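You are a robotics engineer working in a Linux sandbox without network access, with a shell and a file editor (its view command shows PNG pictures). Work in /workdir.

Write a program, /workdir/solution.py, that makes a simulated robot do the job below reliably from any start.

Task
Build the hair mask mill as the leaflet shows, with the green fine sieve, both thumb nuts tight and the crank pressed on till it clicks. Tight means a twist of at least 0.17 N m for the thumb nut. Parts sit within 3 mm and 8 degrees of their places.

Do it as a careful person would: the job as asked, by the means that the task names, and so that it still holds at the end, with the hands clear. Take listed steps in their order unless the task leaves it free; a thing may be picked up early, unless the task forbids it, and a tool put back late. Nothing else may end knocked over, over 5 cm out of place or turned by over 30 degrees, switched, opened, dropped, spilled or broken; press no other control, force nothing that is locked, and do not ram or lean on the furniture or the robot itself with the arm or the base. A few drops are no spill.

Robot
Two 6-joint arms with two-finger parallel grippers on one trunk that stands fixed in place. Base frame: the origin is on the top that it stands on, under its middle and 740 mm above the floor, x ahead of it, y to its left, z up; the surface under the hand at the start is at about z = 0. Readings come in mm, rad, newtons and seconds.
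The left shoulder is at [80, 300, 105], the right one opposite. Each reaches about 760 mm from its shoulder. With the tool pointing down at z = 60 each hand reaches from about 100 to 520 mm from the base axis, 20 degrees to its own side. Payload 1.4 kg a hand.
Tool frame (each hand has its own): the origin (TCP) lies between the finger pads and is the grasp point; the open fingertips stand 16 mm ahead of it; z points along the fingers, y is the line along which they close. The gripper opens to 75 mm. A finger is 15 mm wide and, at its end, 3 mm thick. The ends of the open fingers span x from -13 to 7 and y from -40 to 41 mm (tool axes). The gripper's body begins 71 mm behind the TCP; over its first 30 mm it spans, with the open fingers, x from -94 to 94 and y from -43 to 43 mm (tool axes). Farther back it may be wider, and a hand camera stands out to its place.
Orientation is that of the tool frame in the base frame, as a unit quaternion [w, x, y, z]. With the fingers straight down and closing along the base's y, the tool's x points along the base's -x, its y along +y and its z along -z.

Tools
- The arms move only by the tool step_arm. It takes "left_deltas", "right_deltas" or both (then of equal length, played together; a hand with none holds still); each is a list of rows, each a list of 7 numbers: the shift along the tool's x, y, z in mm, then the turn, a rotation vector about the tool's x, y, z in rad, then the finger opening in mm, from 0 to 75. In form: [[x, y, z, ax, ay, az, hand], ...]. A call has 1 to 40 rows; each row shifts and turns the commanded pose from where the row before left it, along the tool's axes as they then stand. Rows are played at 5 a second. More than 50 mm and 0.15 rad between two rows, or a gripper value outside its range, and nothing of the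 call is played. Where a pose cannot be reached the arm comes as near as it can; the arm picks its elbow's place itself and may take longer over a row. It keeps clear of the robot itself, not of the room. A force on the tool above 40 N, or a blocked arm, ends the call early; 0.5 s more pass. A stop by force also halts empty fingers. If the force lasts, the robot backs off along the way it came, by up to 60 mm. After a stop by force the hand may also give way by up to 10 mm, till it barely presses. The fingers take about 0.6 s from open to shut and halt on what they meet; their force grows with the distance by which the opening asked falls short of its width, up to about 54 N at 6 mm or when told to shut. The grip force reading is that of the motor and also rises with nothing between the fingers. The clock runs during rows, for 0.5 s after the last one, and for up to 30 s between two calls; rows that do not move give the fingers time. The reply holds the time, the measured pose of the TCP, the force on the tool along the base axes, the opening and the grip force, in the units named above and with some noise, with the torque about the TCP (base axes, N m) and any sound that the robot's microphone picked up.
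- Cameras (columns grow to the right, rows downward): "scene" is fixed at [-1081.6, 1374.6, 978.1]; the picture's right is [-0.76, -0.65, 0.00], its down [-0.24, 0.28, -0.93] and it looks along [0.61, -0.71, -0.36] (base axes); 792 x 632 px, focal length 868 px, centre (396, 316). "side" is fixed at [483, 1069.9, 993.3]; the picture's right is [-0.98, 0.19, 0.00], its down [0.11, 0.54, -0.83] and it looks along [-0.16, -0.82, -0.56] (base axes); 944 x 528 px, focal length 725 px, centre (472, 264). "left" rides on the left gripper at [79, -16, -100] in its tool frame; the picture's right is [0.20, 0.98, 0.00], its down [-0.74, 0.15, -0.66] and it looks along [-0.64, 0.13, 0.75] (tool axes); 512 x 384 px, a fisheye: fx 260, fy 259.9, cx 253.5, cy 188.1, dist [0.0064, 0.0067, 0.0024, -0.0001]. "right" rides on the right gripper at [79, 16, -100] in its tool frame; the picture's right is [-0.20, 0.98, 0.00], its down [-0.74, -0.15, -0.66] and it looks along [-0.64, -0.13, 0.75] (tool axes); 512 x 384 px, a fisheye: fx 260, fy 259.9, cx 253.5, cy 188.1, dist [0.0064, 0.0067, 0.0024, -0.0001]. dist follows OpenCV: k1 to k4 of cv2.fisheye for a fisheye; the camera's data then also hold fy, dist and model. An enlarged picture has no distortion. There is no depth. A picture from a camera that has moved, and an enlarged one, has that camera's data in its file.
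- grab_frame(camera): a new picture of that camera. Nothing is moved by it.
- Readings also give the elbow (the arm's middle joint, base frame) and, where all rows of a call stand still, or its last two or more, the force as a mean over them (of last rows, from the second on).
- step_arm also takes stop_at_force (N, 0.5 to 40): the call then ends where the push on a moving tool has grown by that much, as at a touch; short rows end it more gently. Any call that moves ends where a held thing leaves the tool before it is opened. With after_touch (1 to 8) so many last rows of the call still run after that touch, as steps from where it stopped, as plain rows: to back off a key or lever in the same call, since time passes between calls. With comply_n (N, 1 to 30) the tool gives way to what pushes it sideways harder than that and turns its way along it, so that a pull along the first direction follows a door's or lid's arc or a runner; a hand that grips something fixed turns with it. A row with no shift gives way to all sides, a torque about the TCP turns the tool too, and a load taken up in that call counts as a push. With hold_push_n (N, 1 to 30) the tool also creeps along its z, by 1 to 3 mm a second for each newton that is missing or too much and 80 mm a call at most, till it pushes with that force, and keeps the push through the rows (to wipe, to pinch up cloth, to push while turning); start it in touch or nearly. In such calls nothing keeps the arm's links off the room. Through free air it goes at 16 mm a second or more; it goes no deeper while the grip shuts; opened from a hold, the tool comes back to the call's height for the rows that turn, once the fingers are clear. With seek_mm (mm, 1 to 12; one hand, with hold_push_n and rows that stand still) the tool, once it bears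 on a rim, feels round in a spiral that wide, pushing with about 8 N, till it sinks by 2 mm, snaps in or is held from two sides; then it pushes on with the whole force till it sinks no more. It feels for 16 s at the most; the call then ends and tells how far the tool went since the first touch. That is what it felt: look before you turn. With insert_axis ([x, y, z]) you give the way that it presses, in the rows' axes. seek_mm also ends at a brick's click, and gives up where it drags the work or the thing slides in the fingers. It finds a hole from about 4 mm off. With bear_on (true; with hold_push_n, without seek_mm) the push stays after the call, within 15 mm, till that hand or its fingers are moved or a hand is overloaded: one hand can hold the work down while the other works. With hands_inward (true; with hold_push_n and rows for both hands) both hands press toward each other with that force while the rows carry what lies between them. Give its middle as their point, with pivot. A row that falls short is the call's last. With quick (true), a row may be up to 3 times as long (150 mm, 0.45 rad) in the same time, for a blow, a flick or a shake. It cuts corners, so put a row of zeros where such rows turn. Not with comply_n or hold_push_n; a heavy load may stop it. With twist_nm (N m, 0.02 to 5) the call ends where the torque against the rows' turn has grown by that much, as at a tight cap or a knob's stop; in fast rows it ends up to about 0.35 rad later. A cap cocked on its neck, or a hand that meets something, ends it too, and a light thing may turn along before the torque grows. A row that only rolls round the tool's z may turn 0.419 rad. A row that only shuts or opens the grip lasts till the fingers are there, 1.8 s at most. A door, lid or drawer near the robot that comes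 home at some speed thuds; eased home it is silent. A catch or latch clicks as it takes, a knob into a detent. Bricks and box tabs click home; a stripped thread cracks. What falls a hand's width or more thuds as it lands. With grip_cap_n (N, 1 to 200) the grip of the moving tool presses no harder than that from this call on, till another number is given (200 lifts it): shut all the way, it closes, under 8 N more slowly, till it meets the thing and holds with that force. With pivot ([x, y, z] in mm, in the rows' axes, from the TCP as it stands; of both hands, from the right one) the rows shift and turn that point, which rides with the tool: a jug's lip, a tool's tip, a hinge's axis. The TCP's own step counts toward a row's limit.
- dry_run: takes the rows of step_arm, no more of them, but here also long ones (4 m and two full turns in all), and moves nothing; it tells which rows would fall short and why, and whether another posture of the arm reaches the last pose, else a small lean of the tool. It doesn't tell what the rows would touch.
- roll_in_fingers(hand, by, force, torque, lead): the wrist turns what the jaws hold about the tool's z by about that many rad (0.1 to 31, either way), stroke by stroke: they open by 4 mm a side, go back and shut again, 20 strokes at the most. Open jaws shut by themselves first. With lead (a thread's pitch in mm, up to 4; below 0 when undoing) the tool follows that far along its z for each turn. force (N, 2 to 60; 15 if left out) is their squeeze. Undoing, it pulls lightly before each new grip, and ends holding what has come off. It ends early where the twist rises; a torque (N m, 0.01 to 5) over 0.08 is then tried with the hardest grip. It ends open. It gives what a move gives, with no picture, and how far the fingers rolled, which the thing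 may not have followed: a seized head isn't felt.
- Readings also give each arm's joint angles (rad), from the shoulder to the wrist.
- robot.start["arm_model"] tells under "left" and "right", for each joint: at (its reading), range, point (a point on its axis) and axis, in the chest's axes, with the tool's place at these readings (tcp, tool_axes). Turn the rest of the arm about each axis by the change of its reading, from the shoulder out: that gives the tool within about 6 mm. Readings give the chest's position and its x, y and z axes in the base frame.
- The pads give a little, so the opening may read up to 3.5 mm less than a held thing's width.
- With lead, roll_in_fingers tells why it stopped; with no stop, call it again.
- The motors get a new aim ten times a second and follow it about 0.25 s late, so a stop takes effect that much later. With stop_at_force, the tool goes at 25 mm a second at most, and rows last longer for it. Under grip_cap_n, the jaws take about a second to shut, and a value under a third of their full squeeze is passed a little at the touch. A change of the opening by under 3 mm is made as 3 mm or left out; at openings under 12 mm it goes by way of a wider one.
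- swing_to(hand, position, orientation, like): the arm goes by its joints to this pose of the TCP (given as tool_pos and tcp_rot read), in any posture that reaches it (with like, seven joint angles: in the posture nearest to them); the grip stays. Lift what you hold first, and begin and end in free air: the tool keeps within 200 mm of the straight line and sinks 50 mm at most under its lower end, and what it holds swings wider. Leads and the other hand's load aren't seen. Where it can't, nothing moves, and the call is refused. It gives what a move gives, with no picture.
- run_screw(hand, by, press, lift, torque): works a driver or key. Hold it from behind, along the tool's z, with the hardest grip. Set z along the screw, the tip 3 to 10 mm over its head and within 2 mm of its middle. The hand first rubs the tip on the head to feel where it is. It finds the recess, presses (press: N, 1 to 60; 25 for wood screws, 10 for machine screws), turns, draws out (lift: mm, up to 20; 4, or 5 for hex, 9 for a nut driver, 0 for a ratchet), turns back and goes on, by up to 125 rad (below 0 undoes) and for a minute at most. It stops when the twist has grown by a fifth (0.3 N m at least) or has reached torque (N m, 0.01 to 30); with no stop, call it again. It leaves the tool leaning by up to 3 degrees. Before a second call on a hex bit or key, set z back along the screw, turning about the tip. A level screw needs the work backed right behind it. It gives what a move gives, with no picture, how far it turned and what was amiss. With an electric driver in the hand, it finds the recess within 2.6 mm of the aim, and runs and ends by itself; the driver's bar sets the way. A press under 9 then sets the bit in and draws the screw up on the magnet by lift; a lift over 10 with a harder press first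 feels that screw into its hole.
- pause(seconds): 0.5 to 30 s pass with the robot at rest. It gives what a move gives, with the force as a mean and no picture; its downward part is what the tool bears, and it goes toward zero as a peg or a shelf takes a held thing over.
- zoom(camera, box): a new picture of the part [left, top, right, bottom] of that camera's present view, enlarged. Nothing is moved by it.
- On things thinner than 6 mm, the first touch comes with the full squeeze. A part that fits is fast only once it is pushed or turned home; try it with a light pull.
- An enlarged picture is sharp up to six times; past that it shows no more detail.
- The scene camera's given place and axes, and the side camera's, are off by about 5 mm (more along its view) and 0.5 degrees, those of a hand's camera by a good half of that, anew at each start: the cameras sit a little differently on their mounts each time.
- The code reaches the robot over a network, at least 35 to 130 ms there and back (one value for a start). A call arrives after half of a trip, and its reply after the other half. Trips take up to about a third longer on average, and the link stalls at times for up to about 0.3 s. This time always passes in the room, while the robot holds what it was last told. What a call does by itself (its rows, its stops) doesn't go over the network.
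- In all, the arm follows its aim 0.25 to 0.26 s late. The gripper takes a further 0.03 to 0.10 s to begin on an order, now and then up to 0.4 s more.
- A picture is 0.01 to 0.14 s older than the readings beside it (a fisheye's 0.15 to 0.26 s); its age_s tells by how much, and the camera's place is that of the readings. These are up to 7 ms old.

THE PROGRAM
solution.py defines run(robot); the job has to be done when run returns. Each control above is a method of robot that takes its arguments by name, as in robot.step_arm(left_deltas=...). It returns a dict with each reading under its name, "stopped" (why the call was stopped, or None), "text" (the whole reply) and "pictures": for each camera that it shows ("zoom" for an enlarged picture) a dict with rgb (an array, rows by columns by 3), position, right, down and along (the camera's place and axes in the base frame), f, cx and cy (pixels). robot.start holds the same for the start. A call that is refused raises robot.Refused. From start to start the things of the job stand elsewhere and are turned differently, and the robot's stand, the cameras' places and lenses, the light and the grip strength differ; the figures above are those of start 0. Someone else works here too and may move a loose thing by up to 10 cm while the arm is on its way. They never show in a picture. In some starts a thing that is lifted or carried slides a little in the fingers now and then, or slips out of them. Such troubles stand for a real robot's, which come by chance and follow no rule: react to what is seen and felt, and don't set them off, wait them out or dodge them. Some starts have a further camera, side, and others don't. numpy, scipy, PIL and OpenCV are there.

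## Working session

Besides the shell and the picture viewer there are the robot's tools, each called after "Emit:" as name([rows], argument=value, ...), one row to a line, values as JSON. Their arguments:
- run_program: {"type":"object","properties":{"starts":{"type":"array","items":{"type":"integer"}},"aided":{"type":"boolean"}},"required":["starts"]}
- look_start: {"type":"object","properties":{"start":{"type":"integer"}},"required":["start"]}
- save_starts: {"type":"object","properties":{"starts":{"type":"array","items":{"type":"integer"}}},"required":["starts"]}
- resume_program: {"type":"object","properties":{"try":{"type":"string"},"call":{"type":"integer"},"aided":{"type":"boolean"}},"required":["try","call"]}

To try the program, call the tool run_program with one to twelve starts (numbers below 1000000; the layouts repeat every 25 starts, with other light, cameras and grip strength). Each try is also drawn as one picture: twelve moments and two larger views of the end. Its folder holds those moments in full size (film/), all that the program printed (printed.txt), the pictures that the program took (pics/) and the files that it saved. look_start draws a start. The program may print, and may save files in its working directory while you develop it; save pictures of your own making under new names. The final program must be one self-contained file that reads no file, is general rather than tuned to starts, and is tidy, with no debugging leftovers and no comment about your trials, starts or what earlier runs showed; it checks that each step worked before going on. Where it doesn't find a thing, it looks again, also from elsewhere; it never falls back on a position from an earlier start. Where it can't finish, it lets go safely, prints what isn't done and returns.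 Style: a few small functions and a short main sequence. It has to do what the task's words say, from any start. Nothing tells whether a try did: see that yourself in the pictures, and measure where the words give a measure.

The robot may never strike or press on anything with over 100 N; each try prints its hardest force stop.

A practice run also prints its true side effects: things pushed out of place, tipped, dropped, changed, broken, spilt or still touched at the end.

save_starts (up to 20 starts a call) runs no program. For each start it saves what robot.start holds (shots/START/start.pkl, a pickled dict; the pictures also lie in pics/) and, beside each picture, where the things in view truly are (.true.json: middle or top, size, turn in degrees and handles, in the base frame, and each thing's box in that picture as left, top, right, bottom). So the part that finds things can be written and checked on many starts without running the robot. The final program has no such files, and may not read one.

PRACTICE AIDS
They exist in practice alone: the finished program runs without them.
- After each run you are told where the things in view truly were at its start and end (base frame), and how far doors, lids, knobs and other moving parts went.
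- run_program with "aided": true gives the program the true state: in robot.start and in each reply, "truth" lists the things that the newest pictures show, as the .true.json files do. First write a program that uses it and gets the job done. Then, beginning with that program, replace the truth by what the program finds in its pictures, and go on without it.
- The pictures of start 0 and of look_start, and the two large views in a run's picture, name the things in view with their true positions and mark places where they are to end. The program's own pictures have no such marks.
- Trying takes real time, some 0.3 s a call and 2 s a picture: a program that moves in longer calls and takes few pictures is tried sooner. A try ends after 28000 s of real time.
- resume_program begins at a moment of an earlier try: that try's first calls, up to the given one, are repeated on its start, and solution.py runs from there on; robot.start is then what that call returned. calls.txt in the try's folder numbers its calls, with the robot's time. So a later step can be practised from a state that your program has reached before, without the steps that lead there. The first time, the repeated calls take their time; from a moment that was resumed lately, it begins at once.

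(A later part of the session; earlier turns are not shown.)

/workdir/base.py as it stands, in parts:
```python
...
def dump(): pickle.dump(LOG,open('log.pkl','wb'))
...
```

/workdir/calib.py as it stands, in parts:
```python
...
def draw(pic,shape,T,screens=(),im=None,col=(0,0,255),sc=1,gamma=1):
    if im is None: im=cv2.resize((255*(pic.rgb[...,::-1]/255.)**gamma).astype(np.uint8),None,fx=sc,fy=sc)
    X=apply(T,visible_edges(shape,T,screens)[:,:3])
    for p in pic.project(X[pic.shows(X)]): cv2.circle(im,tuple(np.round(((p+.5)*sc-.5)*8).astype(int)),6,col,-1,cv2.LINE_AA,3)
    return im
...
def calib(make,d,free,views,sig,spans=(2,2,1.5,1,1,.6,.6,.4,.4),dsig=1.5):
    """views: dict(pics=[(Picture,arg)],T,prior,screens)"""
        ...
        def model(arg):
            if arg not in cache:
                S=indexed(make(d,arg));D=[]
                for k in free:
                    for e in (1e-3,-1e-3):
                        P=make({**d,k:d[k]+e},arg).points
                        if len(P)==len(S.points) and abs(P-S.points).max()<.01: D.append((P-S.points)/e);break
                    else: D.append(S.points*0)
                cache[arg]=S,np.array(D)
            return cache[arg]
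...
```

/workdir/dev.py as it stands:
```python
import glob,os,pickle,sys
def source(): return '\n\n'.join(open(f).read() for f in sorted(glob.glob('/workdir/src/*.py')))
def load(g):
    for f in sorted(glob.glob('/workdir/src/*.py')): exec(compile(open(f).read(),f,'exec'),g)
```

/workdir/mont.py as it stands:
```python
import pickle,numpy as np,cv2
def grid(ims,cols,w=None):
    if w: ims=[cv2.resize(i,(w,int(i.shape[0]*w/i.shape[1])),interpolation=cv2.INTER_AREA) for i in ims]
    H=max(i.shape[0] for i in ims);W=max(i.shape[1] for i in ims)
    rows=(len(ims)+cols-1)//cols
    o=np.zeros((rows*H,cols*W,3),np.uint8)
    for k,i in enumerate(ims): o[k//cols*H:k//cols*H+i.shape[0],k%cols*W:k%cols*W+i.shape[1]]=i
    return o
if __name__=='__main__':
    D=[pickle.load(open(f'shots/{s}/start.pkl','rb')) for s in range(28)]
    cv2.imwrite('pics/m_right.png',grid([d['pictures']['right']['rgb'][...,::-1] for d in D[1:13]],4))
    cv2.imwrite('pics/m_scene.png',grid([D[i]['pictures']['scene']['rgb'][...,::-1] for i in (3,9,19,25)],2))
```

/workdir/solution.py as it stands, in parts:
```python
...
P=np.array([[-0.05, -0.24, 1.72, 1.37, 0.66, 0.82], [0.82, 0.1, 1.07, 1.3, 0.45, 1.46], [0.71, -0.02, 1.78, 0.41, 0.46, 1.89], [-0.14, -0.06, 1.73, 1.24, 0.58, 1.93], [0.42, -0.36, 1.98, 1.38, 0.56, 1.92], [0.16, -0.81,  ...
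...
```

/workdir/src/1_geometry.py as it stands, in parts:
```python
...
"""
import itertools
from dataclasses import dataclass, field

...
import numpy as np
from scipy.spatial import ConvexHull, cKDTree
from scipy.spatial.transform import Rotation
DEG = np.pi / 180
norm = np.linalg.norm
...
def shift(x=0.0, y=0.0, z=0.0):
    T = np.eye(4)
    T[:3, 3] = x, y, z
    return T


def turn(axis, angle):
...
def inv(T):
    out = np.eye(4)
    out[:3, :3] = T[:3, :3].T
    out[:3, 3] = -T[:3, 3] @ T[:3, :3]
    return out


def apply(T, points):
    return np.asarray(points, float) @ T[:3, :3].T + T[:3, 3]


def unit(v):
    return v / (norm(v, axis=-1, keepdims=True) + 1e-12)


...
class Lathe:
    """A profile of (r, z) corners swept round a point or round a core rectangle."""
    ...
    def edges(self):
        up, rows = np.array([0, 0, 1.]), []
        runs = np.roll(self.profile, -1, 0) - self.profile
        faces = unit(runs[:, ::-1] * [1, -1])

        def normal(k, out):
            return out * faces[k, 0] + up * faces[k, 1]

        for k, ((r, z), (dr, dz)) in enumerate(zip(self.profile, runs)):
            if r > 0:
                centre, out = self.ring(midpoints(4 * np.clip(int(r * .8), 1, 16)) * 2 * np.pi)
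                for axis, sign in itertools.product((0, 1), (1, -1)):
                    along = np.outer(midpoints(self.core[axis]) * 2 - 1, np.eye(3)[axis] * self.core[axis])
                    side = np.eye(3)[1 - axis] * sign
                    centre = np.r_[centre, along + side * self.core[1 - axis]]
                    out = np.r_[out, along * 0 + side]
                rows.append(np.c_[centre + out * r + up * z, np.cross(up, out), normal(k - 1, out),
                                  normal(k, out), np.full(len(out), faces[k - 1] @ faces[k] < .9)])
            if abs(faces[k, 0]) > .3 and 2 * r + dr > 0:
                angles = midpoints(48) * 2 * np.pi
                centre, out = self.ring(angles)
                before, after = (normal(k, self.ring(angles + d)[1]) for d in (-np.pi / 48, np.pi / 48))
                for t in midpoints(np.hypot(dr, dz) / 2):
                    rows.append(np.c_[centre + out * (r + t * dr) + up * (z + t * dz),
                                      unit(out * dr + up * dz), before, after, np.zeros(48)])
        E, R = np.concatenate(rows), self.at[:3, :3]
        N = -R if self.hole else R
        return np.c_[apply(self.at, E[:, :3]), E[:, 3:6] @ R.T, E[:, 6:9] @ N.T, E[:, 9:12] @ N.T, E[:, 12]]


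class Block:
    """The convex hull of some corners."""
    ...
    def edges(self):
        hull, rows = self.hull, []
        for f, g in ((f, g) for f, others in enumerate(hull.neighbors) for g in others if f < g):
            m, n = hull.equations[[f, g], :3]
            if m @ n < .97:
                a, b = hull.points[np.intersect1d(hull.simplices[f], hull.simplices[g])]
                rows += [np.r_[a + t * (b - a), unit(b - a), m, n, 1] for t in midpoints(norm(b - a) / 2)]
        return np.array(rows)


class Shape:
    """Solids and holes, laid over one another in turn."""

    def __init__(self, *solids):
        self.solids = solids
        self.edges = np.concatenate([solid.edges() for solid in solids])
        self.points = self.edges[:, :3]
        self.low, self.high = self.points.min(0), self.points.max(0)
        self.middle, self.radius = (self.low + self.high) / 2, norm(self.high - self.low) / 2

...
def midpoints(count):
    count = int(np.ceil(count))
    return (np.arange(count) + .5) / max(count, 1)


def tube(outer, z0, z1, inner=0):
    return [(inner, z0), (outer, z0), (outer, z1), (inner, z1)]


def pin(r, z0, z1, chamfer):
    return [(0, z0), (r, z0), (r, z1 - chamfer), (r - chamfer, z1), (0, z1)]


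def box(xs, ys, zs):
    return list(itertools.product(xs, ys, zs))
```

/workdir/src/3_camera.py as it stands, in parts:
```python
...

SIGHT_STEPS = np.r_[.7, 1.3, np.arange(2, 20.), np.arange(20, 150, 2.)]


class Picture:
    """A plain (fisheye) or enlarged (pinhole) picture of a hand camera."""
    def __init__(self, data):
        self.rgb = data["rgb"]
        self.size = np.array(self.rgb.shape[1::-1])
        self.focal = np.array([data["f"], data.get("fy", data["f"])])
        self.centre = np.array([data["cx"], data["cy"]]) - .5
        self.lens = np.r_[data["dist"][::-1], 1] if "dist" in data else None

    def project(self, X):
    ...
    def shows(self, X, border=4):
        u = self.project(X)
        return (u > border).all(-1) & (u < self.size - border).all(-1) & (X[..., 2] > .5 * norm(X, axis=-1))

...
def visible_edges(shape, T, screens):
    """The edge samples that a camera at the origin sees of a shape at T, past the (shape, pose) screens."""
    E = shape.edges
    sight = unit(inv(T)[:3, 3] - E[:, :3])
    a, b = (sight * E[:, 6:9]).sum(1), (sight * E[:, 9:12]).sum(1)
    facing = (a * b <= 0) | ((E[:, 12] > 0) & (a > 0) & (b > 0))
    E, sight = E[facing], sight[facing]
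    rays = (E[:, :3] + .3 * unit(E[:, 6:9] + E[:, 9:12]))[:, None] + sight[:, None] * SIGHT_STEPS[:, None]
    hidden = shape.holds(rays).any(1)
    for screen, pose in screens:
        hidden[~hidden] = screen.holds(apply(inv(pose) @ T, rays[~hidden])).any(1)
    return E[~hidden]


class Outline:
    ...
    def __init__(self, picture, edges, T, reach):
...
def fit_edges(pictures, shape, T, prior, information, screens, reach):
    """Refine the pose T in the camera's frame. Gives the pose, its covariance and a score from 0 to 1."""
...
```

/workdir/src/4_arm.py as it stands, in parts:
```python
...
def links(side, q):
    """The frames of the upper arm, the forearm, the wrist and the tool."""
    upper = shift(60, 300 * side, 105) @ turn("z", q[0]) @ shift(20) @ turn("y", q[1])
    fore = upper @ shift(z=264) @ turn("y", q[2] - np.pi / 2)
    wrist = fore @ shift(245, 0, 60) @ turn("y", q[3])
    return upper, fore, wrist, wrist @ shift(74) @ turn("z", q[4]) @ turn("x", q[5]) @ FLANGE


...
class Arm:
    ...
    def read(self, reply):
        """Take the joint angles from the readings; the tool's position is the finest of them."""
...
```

View /workdir/pics/a.png

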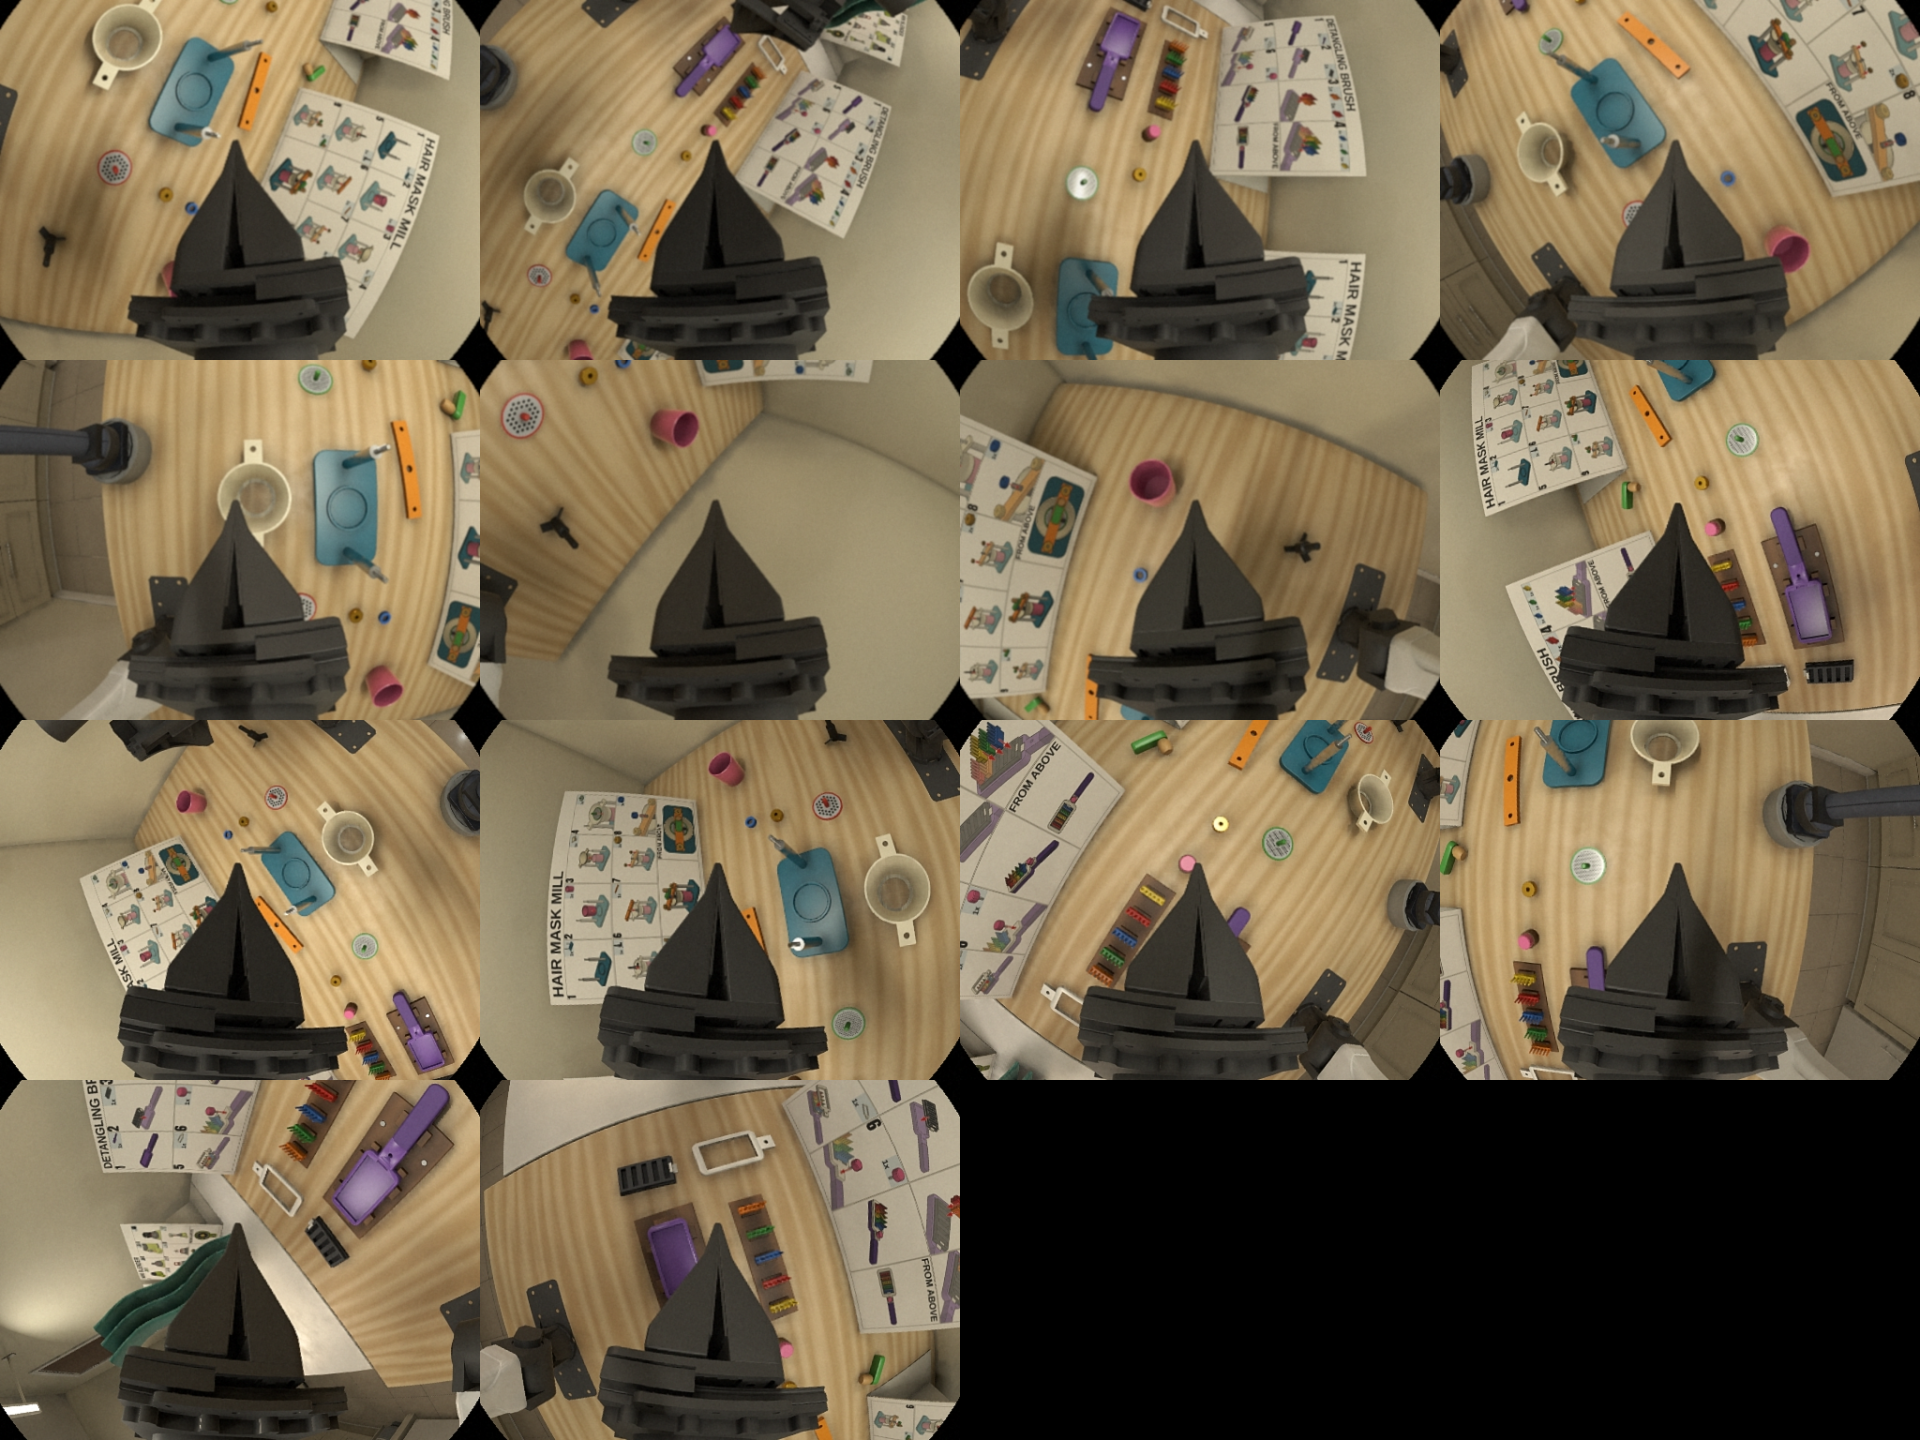

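```bash
cd /workdir && python3 - <<'EOF'
s=open('src/1_geometry.py').read()
s=s.replace("rows += [np.r_[a + t * (b - a), unit(b - a), m, n, 1] for t in midpoints(norm(b - a) / 2)]","rows += [np.r_[a + t * (b - a), unit(b - a), m, n, m @ n < .75] for t in midpoints(norm(b - a) / 2)]")
open('src/1_geometry.py','w').write(s)
EOF
cat > c_parts.py <<'EOF'
# parametric shapes for dimension calibration
from calib import *
def G(d): return type('d',(),d)
DIM=dict(
stand=dict(a=79.7,b=45.6,c=18.2,z0=3.5,h0=13.3,h=14.5,bv=1.2,ro=29.9,ri=27.4,rh=19.3,px=60,pr=6.95,ph=112.2,sr=2.93,top=140,ch=1.),
cup=dict(r0=25,r1=29,ri=26.85,h=58),
hopper=dict(r0=30,z1=16,r2=45,ri=41.8,h=46,ex=72,ew=11,ez=38,px=60,hr=3.63,l0=21.9,l1=26.9,lz=3),
sieve=dict(r=26,ri=23.5,h=3,pr=3.8,top=26,ch=1.35),
paddle=dict(hr=7.7,hh=35,sr=4.4,top=72,ch=1.3,br=24,bw=8,bt=1.3,bz=7,ba=50),
bar=dict(a=73,b=12,h=10,px=60,hr=3.6,cr=5.5),
ring=dict(r=10.25,h=9,ri=5.5,rc=6.3,ch=.6),
nut=dict(r=11.2,rt=10.7,zt=13,h=14,ri=3.5,rb=7,zb=3),
crank=dict(x0=-10,x1=46,w=10,h=13,c0=4,c1=9,bv=.8,kx=36,kr=9,k0=13.5,k1=38,kc=2.5,kd=4))
def arc(x,y,r,a0,a1,z,n=5): return [(x+r*np.cos(a),y+r*np.sin(a),z) for a in np.linspace(a0,a1,n)*DEG]
def stand(d,_=0):
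    g=G(d);post=[(0,g.h),(g.pr,g.h),(g.pr,g.ph),(g.sr,g.ph),(g.sr,g.top-g.ch),(g.sr-g.ch,g.top),(0,g.top)]
    return Shape(Lathe([(0,g.z0),(g.c,g.z0),(g.c,g.h0),(g.c-g.bv,g.h),(0,g.h)],core=(g.a-g.c,g.b-g.c)),Lathe(tube(g.ro,g.h,g.rh,g.ri)),Lathe(post,shift(-g.px)),Lathe(post,shift(g.px)))
def cup(d,_=0):
    g=G(d);return Shape(Lathe([(0,0),(g.r0,0),(g.r1,g.h),(g.ri,g.h),(g.r0-2,3),(0,3)]))
def hopper(d,_=0):
    g=G(d);return Shape(Lathe([(g.l0,0),(g.r0,0),(g.r0,g.z1),(g.r2,g.h),(g.ri,g.h),(g.l1,g.z1),(g.l1,g.lz),(g.l0,g.lz)]),*[Block(box((s*43,s*g.ex),(-g.ew,g.ew),(g.ez,g.h))) for s in (1,-1)],*[Lathe(tube(g.hr,g.ez,g.h),shift(s*g.px),hole=True) for s in (1,-1)])
def sieve(d,_=0):
    g=G(d);return Shape(Lathe(tube(g.r,0,g.h,g.ri)),Lathe(pin(g.pr,g.h,g.top,g.ch)),Lathe(tube(g.ri,0,g.h-.3)))
def paddle(d,_=0):
    g=G(d);return Shape(Lathe(tube(g.hr,0,g.hh)),Lathe(pin(g.sr,g.hh,g.top,g.ch)),*[Block(apply(turn('z',k*120*DEG)@shift(z=g.bz)@turn('x',g.ba*DEG),box((6,g.br),(-g.bw,g.bw),(-g.bt,g.bt)))) for k in range(3)])
def bar(d,_=0):
    g=G(d);return Shape(Block(box((-g.a,g.a),(-g.b,g.b),(0,g.h))),*[Lathe(tube(r,0,g.h),shift(x),hole=True) for x,r in ((-g.px,g.hr),(0,g.cr),(g.px,g.hr))])
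def ring(d,_=0):
    g=G(d);return Shape(Lathe([(g.ri,0),(g.r,0),(g.r,g.h-g.ch),(g.r-g.ch,g.h),(g.rc,g.h),(g.ri,g.h-g.rc+g.ri)]))
def nut(d,_=0):
    g=G(d);return Shape(Lathe([(g.ri,0),(g.rb,0),(g.rb,g.zb),(g.r,g.zb),(g.r,g.zt),(g.rt,g.h),(g.ri,g.h)]))
def crank(d,_=0):
    g=G(d);P=[]
    for z in (0,g.h):
        P+=arc(g.x1-g.c1,g.w-g.c1,g.c1,0,90,z)+arc(g.x1-g.c1,g.c1-g.w,g.c1,-90,0,z)+arc(g.x0+g.c0,g.w-g.c0,g.c0,90,180,z)+arc(g.x0+g.c0,g.c0-g.w,g.c0,180,270,z)
    return Shape(Block(P),Lathe([(0,g.k0),(g.kr-g.kc,g.k0),(g.kr,g.k0+g.kd),(g.kr,g.k1-g.kd),(g.kr-g.kc,g.k1),(0,g.k1)],shift(g.kx)))
EOF
cat > c2.py <<'EOF'
from c_parts import *
L=pickle.load(open('runs/007_start1/log.pkl','rb'))
def cam(p): T=shift(*p['position']);T[:3,:3]=Rotation.from_matrix(np.c_[p['right'],p['down'],p['along']]).as_matrix();return T
def centred(p,T,S,px):
    # move T so that the shape's middle projects to px, at the same height
    C=cam(p);r=C[:3,:3]@Picture(p).ray(np.array(px,float));m=apply(T,S.middle);X=C[:3,3]+r*(m[2]-C[2,3])/r[2];return inv(C)@shift(*(X-m))@T
W=np.diag(1/np.array([8,8,8,.06,.06,.06])**2)
def best(p,S,Ts,px):
    R=[]
    for T in Ts:
        T0=centred(p,T,S,px);R.append(fit_edges([Picture(p)],S,T0,T0,W,(),6))
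    r=max(R,key=lambda r:r[2]);print(round(r[2],2),[round(x[2],2) for x in R]);return r[0]
k=512/420
V={}
S=crank(DIM['crank']);V['crank']=[]
for i,px in ((61,(180,235)),(63,(190,230)),(65,(190,230))):
    p=L[i]['pic'];T=best(p,S,[turn('z',a)@shift(z=10)@turn('x',s*90*DEG) for s in (1,-1) for a in np.arange(0,360,20)*DEG],np.array(px)*k);V['crank'].append(dict(pics=[(Picture(p),0)],T=T,prior=T))
S=paddle(DIM['paddle']);V['paddle']=[]
for i,px in ((25,(268,130)),(27,(248,150)),(29,(272,135))):
    p=L[i]['pic'];T=best(p,S,[turn('z',a) for a in np.arange(0,120,15)*DEG],np.array(px)*k);V['paddle'].append(dict(pics=[(Picture(p),0)],T=T,prior=T))
pickle.dump(V,open('c2.pkl','wb'))
cv2.imwrite('pics/a.png',grid([draw(v['pics'][0][0],globals()[n](DIM[n]),v['T'],gamma=.6) for n in V for v in V[n]],3))
EOF
time python3 c2.py
```

```text
0.36 [np.float64(0.05), np.float64(0.04), np.float64(0.07), np.float64(0.1), np.float64(0.07), np.float64(0.03), np.float64(0.07), np.float64(0.05), np.float64(0.07), np.float64(0.03), np.float64(0.02), np.float64(0.07), np.float64(0.36), np.float64(0.15), np.float64(0.03), np.float64(0.03), np.float64(0.04), np.float64(0.12), np.float64(0.04), np.float64(0.06), np.float64(0.05), np.float64(0.3), np.float64(0.09), np.float64(0.02), np.float64(0.01), np.float64(0.04), np.float64(0.06), np.float64(0.05), np.float64(0.08), np.float64(0.04), np.float64(0.12), np.float64(0.07), np.float64(0.04), np.float64(0.04), np.float64(0.06), np.float64(0.1)]
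0.41 [np.float64(0.04), np.float64(0.03), np.float64(0.05), np.float64(0.14), np.float64(0.06), np.float64(0.05), np.float64(0.05), np.float64(0.07), np.float64(0.14), np.float64(0.06), np.float64(0.06), np.float64(0.09), np.float64(0.41), np.float64(0.11), np.float64(0.06), np.float64(0.06), np.float64(0.06), np.float64(0.09), np.float64(0.07), np.float64(0.04), np.float64(0.1), np.float64(0.33), np.float64(0.08), np.float64(0.07), np.float64(0.04), np.float64(0.06), np.float64(0.07), np.float64(0.08), np.float64(0.07), np.float64(0.09), np.float64(0.16), np.float64(0.08), np.float64(0.03), np.float64(0.05), np.float64(0.07), np.float64(0.07)]
0.44 [np.float64(0.12), np.float64(0.07), np.float64(0.07), np.float64(0.19), np.float64(0.06), np.float64(0.06), np.float64(0.04), np.float64(0.09), np.float64(0.08), np.float64(0.03), np.float64(0.05), np.float64(0.09), np.float64(0.44), np.float64(0.25), np.float64(0.1), np.float64(0.04), np.float64(0.08), np.float64(0.06), np.float64(0.09), np.float64(0.09), np.float64(0.08), np.float64(0.29), np.float64(0.28), np.float64(0.08), np.float64(0.06), np.float64(0.04), np.float64(0.07), np.float64(0.1), np.float64(0.07), np.float64(0.09), np.float64(0.25), np.float64(0.1), np.float64(0.07), np.float64(0.04), np.float64(0.08), np.float64(0.08)]
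0.37 [np.float64(0.32), np.float64(0.34), np.float64(0.34), np.float64(0.36), np.float64(0.37), np.float64(0.27), np.float64(0.32), np.float64(0.29)]
0.43 [np.float64(0.23), np.float64(0.34), np.float64(0.35), np.float64(0.23), np.float64(0.43), np.float64(0.36), np.float64(0.34), np.float64(0.31)]
0.44 [np.float64(0.26), np.float64(0.27), np.float64(0.33), np.float64(0.23), np.float64(0.44), np.float64(0.32), np.float64(0.35), np.float64(0.33)]
real	0m5.994s
user	0m5.134s
sys	0m0.995s
```

View /workdir/pics/a.png

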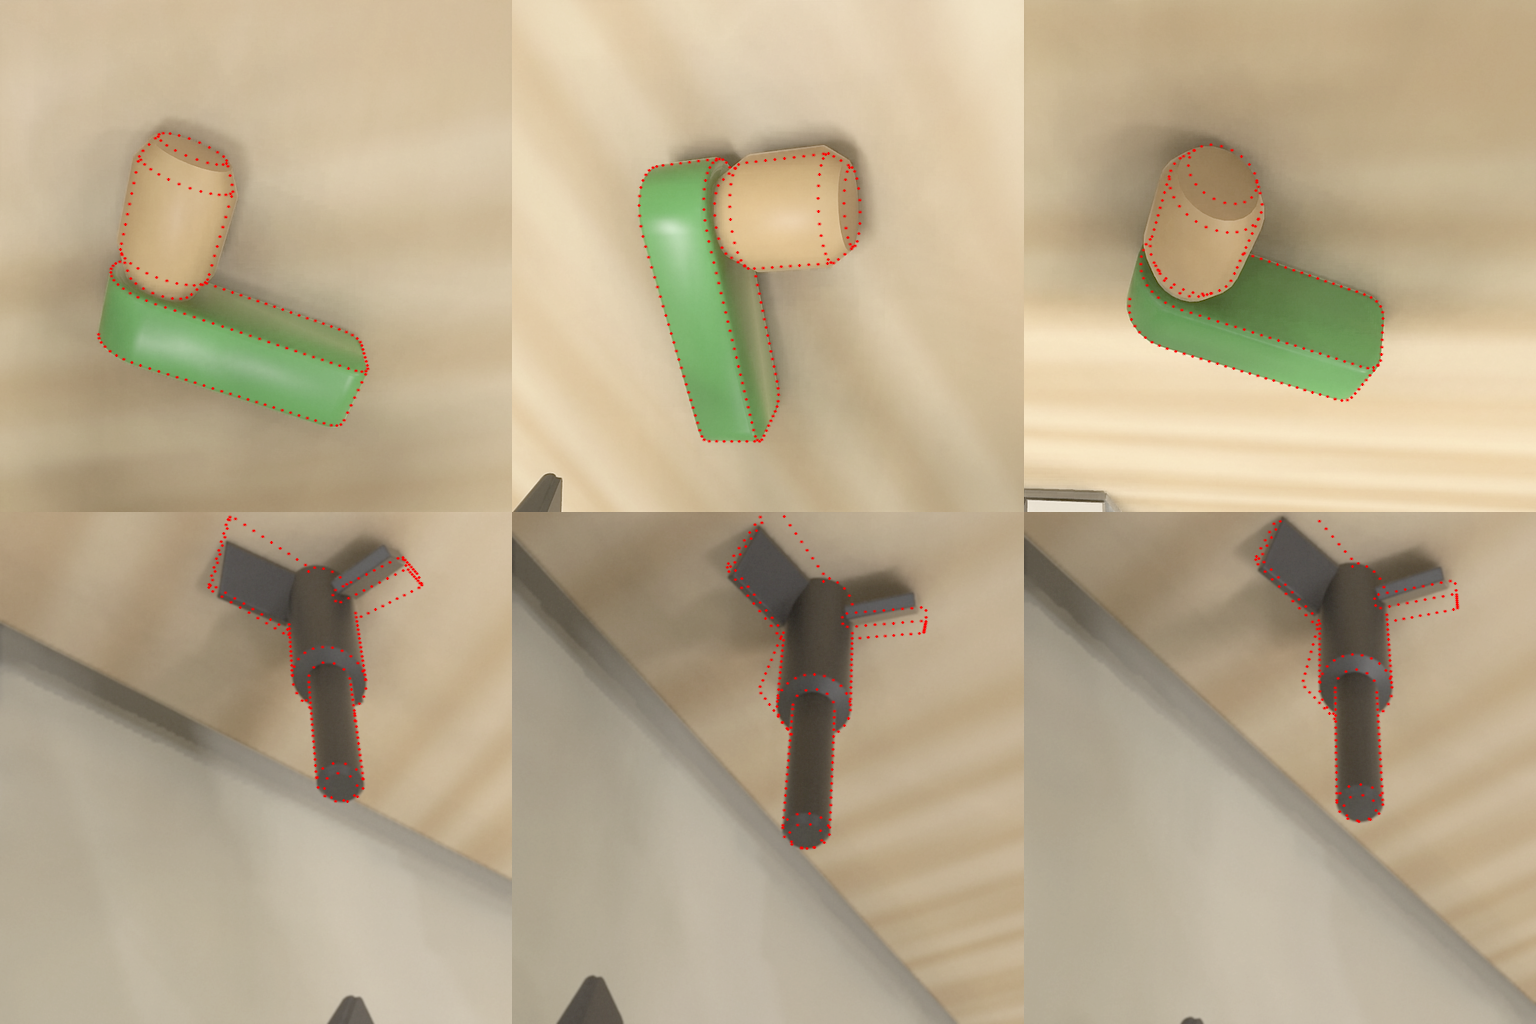

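```bash
cd /workdir && sed -i 's/faces\[k - 1\] @ faces\[k\] < .9)/faces[k - 1] @ faces[k] < .75)/' src/1_geometry.py && cat > c3.py <<'EOF'
from c_parts import *
V=pickle.load(open('c2.pkl','rb'))
DIM['crank'].update(kr=9.7,kc=2.7,kd=4.5);DIM['paddle'].update(bw=6,br=23,bz=5,ba=45)
for v in V['paddle']:
    p=v['pics'][0][0];S=paddle(DIM['paddle']);W=np.diag(1/np.array([3,3,3,.03,.03,.2])**2)
    v['T']=v['prior']=max([fit_edges([p],S,v['T']@turn('z',a*DEG),v['T']@turn('z',a*DEG),W,(),3) for a in (-20,-10,0,10,20)],key=lambda r:r[2])[0]
for k in range(2):
    calib(crank,DIM['crank'],'w h c0 c1 kx kr k0 k1 kc kd'.split(),V['crank'],[8,8,8,.06,.06,.06],dsig=1)
    calib(paddle,DIM['paddle'],'br bw bt bz ba hh hr sr'.split(),V['paddle'],[8,8,8,.06,.06,.2],dsig=3,spans=(3,3,2,2,1.5,1,.6,.4))
cv2.imwrite('pics/a.png',grid([draw(v['pics'][0][0],globals()[n](DIM[n]),v['T'],gamma=.6) for n in V for v in V[n]],3))
EOF
time python3 c3.py
```

```text
scores [0.69 0.74 0.74]
w=9.41(0.11) h=13.00(1.00) c0=4.00(1.00) c1=9.14(0.48) kx=36.19(0.21) kr=10.08(0.08) k0=14.74(0.17) k1=37.98(0.14) kc=2.53(0.12) kd=4.98(0.34)
scores [0.54 0.57 0.57]
br=23.04(0.19) bw=6.00(3.00) bt=1.30(3.00) bz=5.00(3.00) ba=45.00(3.00) hh=33.90(0.21) hr=7.92(0.09) sr=4.58(0.07)
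scores [0.69 0.75 0.74]
w=9.40(0.11) h=13.00(1.00) c0=3.35(0.38) c1=9.25(0.48) kx=36.14(0.20) kr=10.07(0.08) k0=14.79(0.17) k1=37.97(0.15) kc=2.51(0.11) kd=5.05(0.35)
scores [0.54 0.58 0.58]
br=23.04(3.00) bw=6.00(3.00) bt=1.30(3.00) bz=5.00(3.00) ba=45.00(3.00) hh=33.89(0.20) hr=7.91(0.05) sr=4.57(0.05)
real	0m4.873s
user	0m4.760s
sys	0m0.316s
```

View /workdir/pics/a.png

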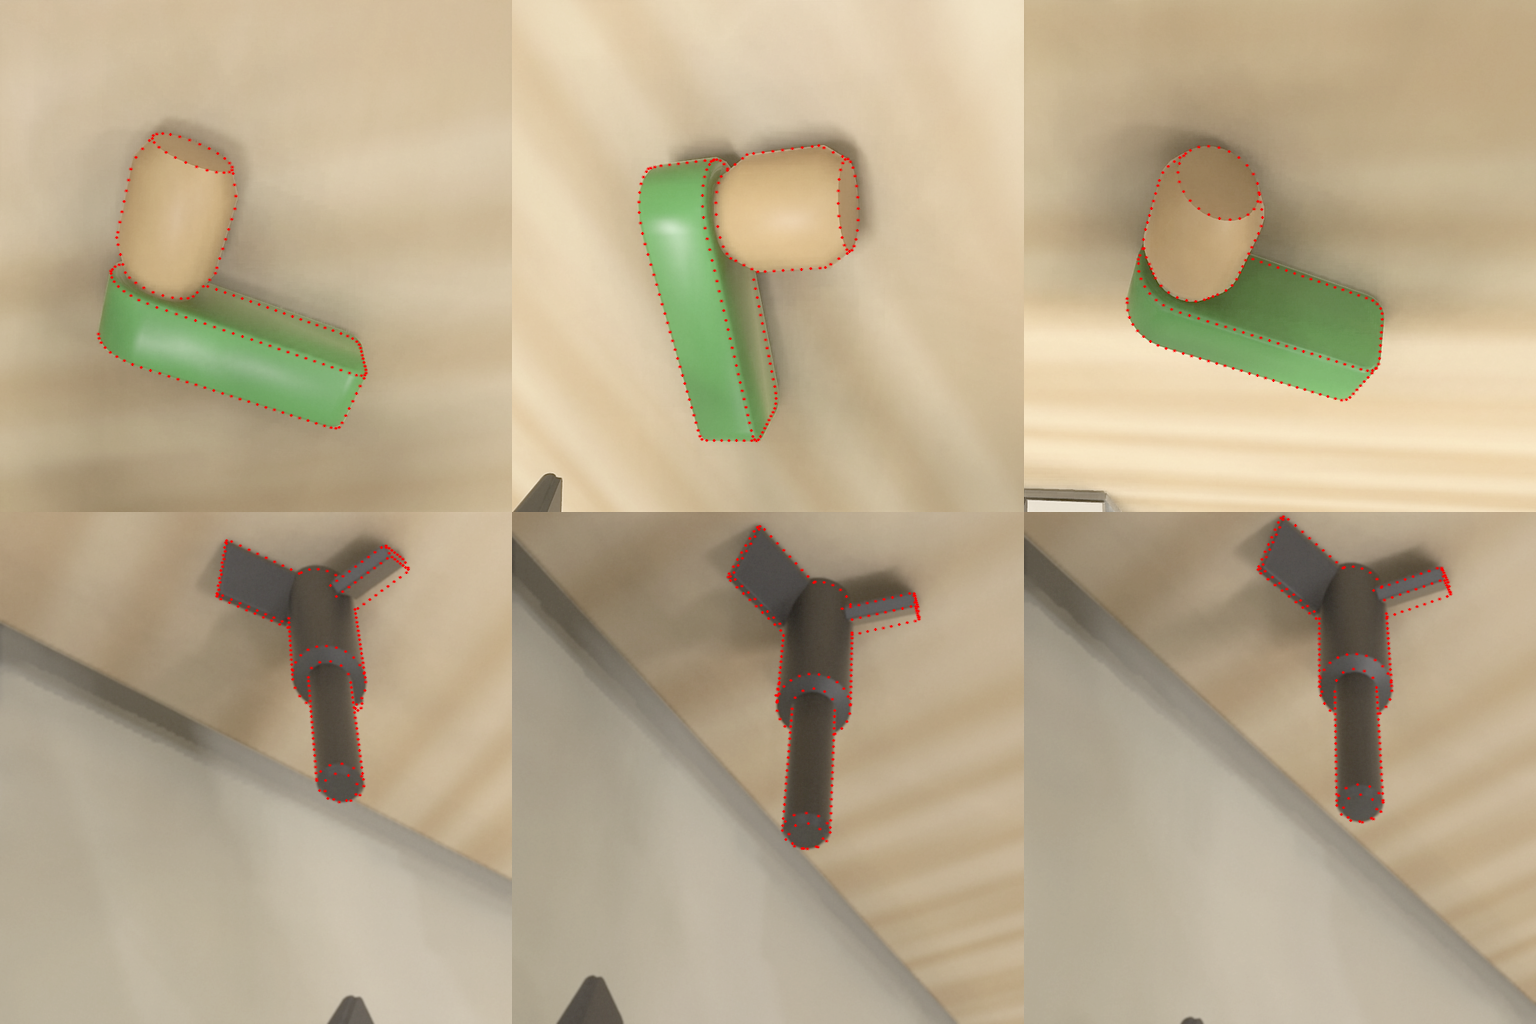

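```bash
cd /workdir && python3 - <<'EOF'
s=open('calib.py').read()
s=s.replace("if len(P)==len(S.points) and abs(P-S.points).max()<.01: D.append((P-S.points)/e);break","dist,nn=cKDTree(P).query(S.points)\n                        if dist.max()<.01: D.append((P[nn]-S.points)/e);break")
open('calib.py','w').write(s)
EOF
time python3 c3.py
```

```text
scores [0.69 0.74 0.73]
w=9.44(0.12) h=13.74(0.12) c0=3.40(0.41) c1=9.05(0.49) kx=36.23(0.21) kr=10.09(0.08) k0=14.70(0.20) k1=38.01(0.24) kc=2.57(0.12) kd=4.74(0.33)
scores [0.54 0.58 0.58]
br=23.01(0.19) bw=6.00(3.00) bt=1.30(3.00) bz=5.00(3.00) ba=45.00(3.00) hh=33.89(0.21) hr=7.91(0.09) sr=4.57(0.07)
scores [0.7  0.75 0.74]
w=9.38(0.11) h=13.81(0.12) c0=3.14(0.41) c1=9.09(0.50) kx=36.21(0.21) kr=10.09(0.08) k0=14.87(0.20) k1=38.11(0.24) kc=2.53(0.12) kd=4.97(0.33)
scores [0.55 0.58 0.57]
br=23.04(0.19) bw=6.00(3.00) bt=1.30(3.00) bz=5.00(3.00) ba=45.00(3.00) hh=33.89(0.20) hr=7.92(0.09) sr=4.58(0.07)
real	0m4.750s
user	0m4.599s
sys	0m0.352s
```

View /workdir/pics/a.png

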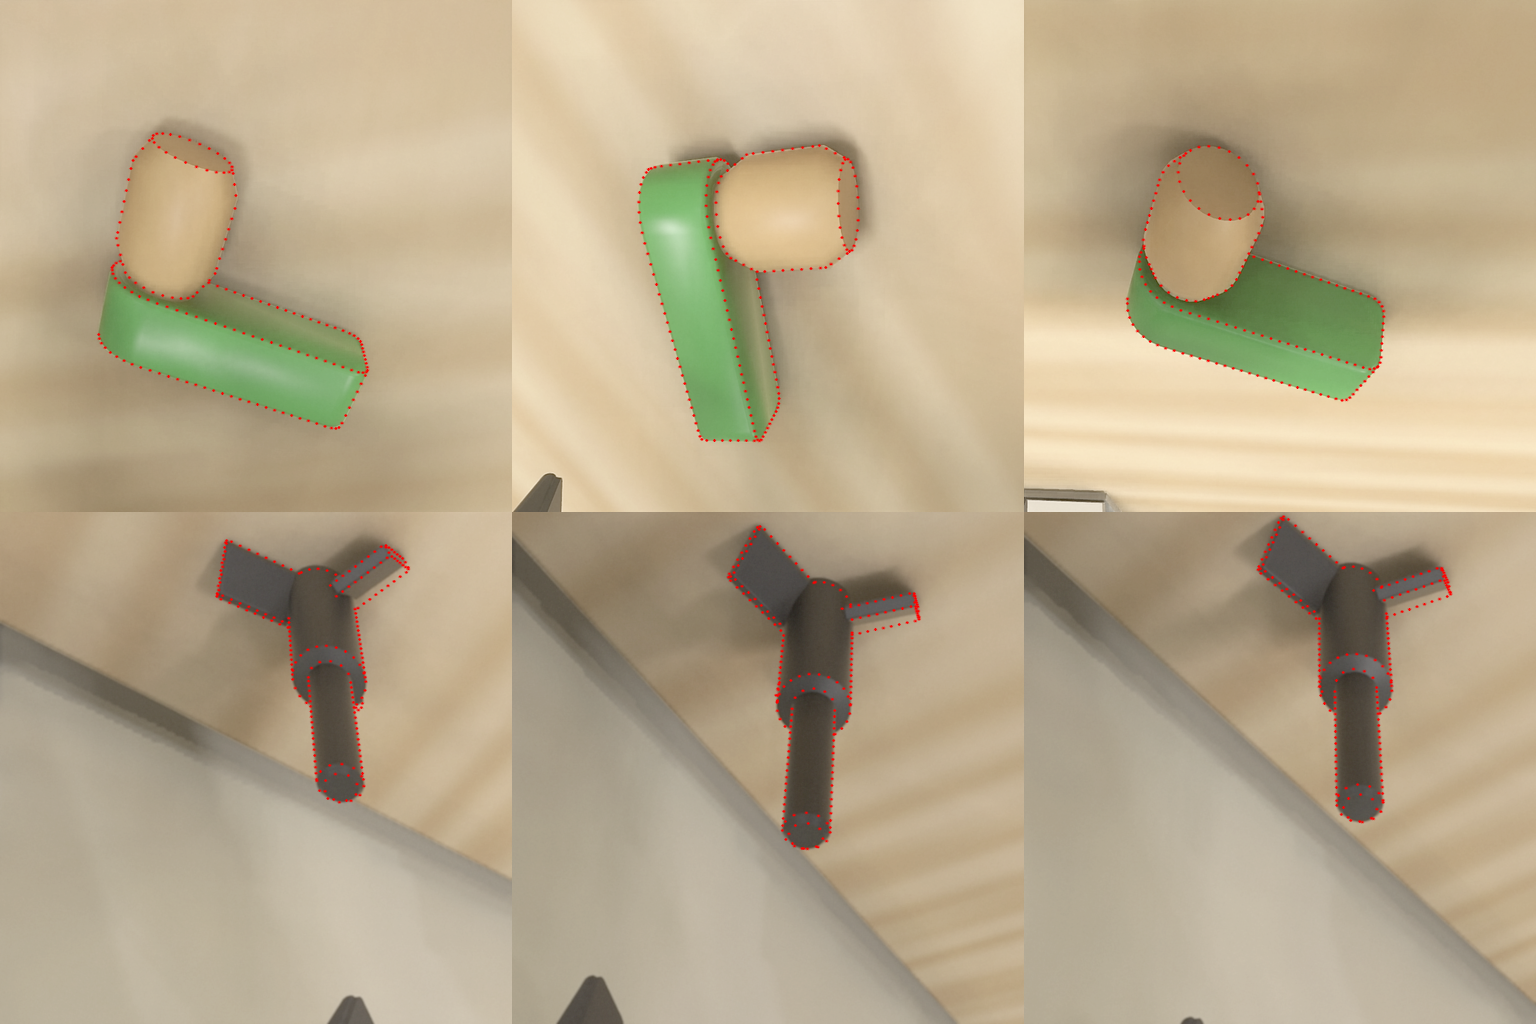

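```bash
cd /workdir && sed -i 's/bw=6,br=23,bz=5,ba=45/bw=5.8,br=23,bz=5,ba=52/' c3.py && python3 c3.py | tail -2
```

```text
scores [0.6  0.63 0.64]
br=22.51(0.32) bw=6.09(0.08) bt=1.24(0.07) bz=5.86(0.27) ba=52.77(0.86) hh=34.80(0.27) hr=7.74(0.14) sr=4.48(0.10)
```

```bash
cd /workdir && cat > src/2_shapes.py <<'EOF'
# ---------------------------------------------------------------- the kit and the gripper
# A part's origin is the middle of its underside. The first solids of a shape have the part's own colour.

POST_X, STUD_TOP, FINGERTIP = 60, 140, 15
POST = [(0, 14.5), (6.95, 14.5), (6.95, 112.2), *pin(2.93, 112.2, STUD_TOP, 1)[1:]]
STAND = Shape([Lathe([(0, 3.5), (18.2, 3.5), (18.2, 13.3), (17, 14.5), (0, 14.5)], core=(61.5, 27.4))],
              Lathe(tube(29.9, 14.5, 19.3, 27.4)), Lathe(POST, shift(-POST_X)), Lathe(POST, shift(POST_X)))
CUP = Shape([Lathe([(0, 0), (25, 0), (29, 58), (26.85, 58), (23, 3), (0, 3)])])
HOPPER = Shape([Lathe([(21.9, 0), (30, 0), (30, 16), (45, 46), (41.8, 46), (26.9, 16), (26.9, 3), (21.9, 3)]),
                *(Block(box((43 * s, 72 * s), (-11, 11), (38, 46))) for s in (1, -1))],
               *(Lathe(tube(3.63, 38, 46), shift(x), hole=True) for x in (-POST_X, POST_X)))
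SIEVE = Shape([Lathe(tube(26, 0, 3, 23.5)), Lathe(pin(3.8, 3, 26, 1.35))], Lathe(tube(23.5, 0, 2.7)))
PADDLE = Shape([Lathe(tube(7.7, 0, 35)), Lathe(pin(4.45, 35, 72, 1.3)),
                *(Block(apply(turn("z", a * DEG) @ shift(z=5.8) @ turn("x", 53 * DEG),
                              box((6, 22.5), (-6.1, 6.1), (-1.25, 1.25)))) for a in (0, 120, 240))])
BAR = Shape([Block(box((-73, 73), (-12, 12), (0, 10)))],
            *(Lathe(tube(r, 0, 10), shift(x), hole=True) for x, r in ((-POST_X, 3.6), (0, 5.5), (POST_X, 3.6))))
NUT = Shape([Lathe([(3.5, 0), (7, 0), (7, 3), (11.2, 3), (11.2, 13), (10.7, 14), (3.5, 14)])])
RING = Shape([Lathe([(5.5, 0), (10.25, 0), (10.25, 8.4), (9.65, 9), (6.3, 9), (5.5, 8.2)])])
CRANK = Shape([Block([(x + r * np.cos(a), s * (9.4 - r + r * np.sin(a)), z) for s in (1, -1) for z in (0, 13.8)
                      for x, r, first in ((37, 9, 0), (-6.8, 3.2, 90))
                      for a in np.linspace(first, first + 90, 5) * DEG])],
              Lathe([(0, 14.8), (7.55, 14.8), (10.1, 19.8), (10.1, 33), (7.55, 38), (0, 38)], shift(36.2)))
BODY = Shape([Block(box((-92, 10), (-50, 50), (-95, -58)))])


def finger_blocks(side, opening):
    tip, knee, root = (box((back, 7), side * (opening / 2 + np.array(thickness)), [z]) for back, thickness, z in
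                       ((-5.7, (.25, 2.9), FINGERTIP), (-25.8, (.25, 7.5), -11.6), (-71, (4.7, 25), -54.1)))
    return [Block(tip + knee), Block(knee + root)]


@functools.cache
def fingers(opening):
    return Shape(finger_blocks(1, opening) + finger_blocks(-1, opening))
EOF
python3 - <<'EOF'
s=open('src/1_geometry.py').read()
s=s.replace("import itertools\n","import functools\nimport itertools\n").replace("from scipy.spatial import","from scipy.linalg import block_diag\nfrom scipy.spatial import")
s=s.replace('''    def __init__(self, *solids):
        self.solids = solids
        self.edges = np.concatenate([solid.edges() for solid in solids])
''','''    def __init__(self, tinted, *others):
        self.solids = [*tinted, *others]
        self.edges = np.concatenate([solid.edges() for solid in self.solids])
        patch = np.concatenate([solid.edges()[:, :3] for solid in tinted])
        self.patch = patch[ConvexHull(patch).vertices]
''')
open('src/1_geometry.py','w').write(s)
s=open('src/3_camera.py').read()
s=s.replace('''SIGHT_STEPS = np.r_[.7, 1.3, np.arange(2, 20.), np.arange(20, 150, 2.)]

''','''COMPASS = np.c_[np.cos(midpoints(16) * 2 * np.pi), np.sin(midpoints(16) * 2 * np.pi)]

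''')
s=s.replace('''    rays = (E[:, :3] + .3 * unit(E[:, 6:9] + E[:, 9:12]))[:, None] + sight[:, None] * SIGHT_STEPS[:, None]
''','''    steps = np.r_[.7, 1.3, np.arange(2, 20.), np.linspace(20, norm(apply(T, shape.middle)) - 40, 60)]
    rays = (E[:, :3] + .3 * unit(E[:, 6:9] + E[:, 9:12]))[:, None] + sight[:, None] * steps[:, None]
''')
open('src/3_camera.py','w').write(s)
import re
s=open('c_parts.py').read()
s=s.replace("def G(d)","_S=Shape\ndef Shape(*a): return _S(a[:1],*a[1:])\ndef G(d)")
s=s.replace("br=24,bw=8,bt=1.3,bz=7,ba=50","br=22.5,bw=6.1,bt=1.25,bz=5.8,ba=53").replace("sr=4.4,","sr=4.45,").replace("w=10,h=13,c0=4,c1=9,bv=.8,kx=36,kr=9,k0=13.5,k1=38,kc=2.5,kd=4","w=9.4,h=13.8,c0=3.2,c1=9,kx=36.2,kr=10.1,k0=14.8,k1=38,kc=2.55,kd=5")
open('c_parts.py','w').write(s)
EOF
cat > col.py <<'EOF'
from calib import *
ims=[]
for s in (3,5,9,11,12,14,21,22):
    L=[l for l in pickle.load(open(f'runs/014_start{s}/log.pkl','rb')) if l['tag']=='survey']
    for side in (-1,1):
        C=[];B=[]
        for l in L:
            if l['side']!=side: continue
            p=Picture(l['data']);cam=links(side,l['q'])[3]@l['mount']
            X=apply(inv(cam),box(np.arange(100,450,10),np.arange(-300,300,10),[0]));u=p.project(X[p.shows(X)]).astype(int)
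            c=p.rgb[u[:,1],u[:,0]].astype(float)
            if len(c)>100: C.append(c);B.append(np.median(c,0))
        c=np.concatenate(C)+1;print(s,side,np.median(c,0),np.median(np.log(c[:,[0,2]]/c[:,[1]]),0),np.array(B)[:,1])
    ims.append(L[0]['data']['rgb'][...,::-1]);ims.append(L[9]['data']['rgb'][...,::-1])
cv2.imwrite('pics/a.png',grid(ims,4,w=400))
EOF
python3 col.py
```

```text
3 -1 [169. 151. 114.] [ 0.11 -0.27] [159. 150. 147. 155. 150. 146.  64.]
3 1 [144. 129. 100.] [ 0.1  -0.26] [131.  129.  133.  141.  121.  112.5  48. ]
5 -1 [192. 151. 112.] [ 0.22 -0.3 ] [147. 162. 150. 155. 148. 145.  49.]
5 1 [166. 140. 105.] [ 0.15 -0.29] [163. 137. 140. 140. 134. 169.  66.]
9 -1 [187. 157. 114.] [ 0.16 -0.3 ] [159. 168. 148. 156. 159. 161.  60.]
9 1 [188. 159. 117.] [ 0.15 -0.3 ] [177. 181. 143. 158. 153. 181.  60.]
11 -1 [164. 139. 100.] [ 0.16 -0.34] [146. 133. 135. 146. 149. 132.  52.]
11 1 [170. 142. 101.] [ 0.16 -0.34] [155. 155. 126. 145. 143. 122.  56.]
12 -1 [178. 149. 111.] [ 0.17 -0.29] [158.  145.  156.  149.  154.  150.5  46. ]
12 1 [169. 142. 105.] [ 0.16 -0.31] [161. 136. 136. 152. 138. 163.  66.]
14 -1 [191. 163. 124.] [ 0.15 -0.29] [183.  160.  141.  194.  177.5 156.   69. ]
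14 1 [178. 149. 107.] [ 0.15 -0.33] [167. 154. 135. 156. 157.  98.  59.]
21 -1 [196. 163. 120.] [ 0.16 -0.3 ] [172. 159. 157. 180. 162. 147.  69.]
21 1 [197. 159. 113.] [ 0.2  -0.32] [168. 164. 156. 157. 156. 105.  73.]
22 -1 [163. 133.  93.] [ 0.19 -0.35] [136. 138. 132. 142. 130. 130.  49.]
22 1 [172. 140.  97.] [ 0.19 -0.36] [155. 144. 126. 140. 148. 123.  64.]
```

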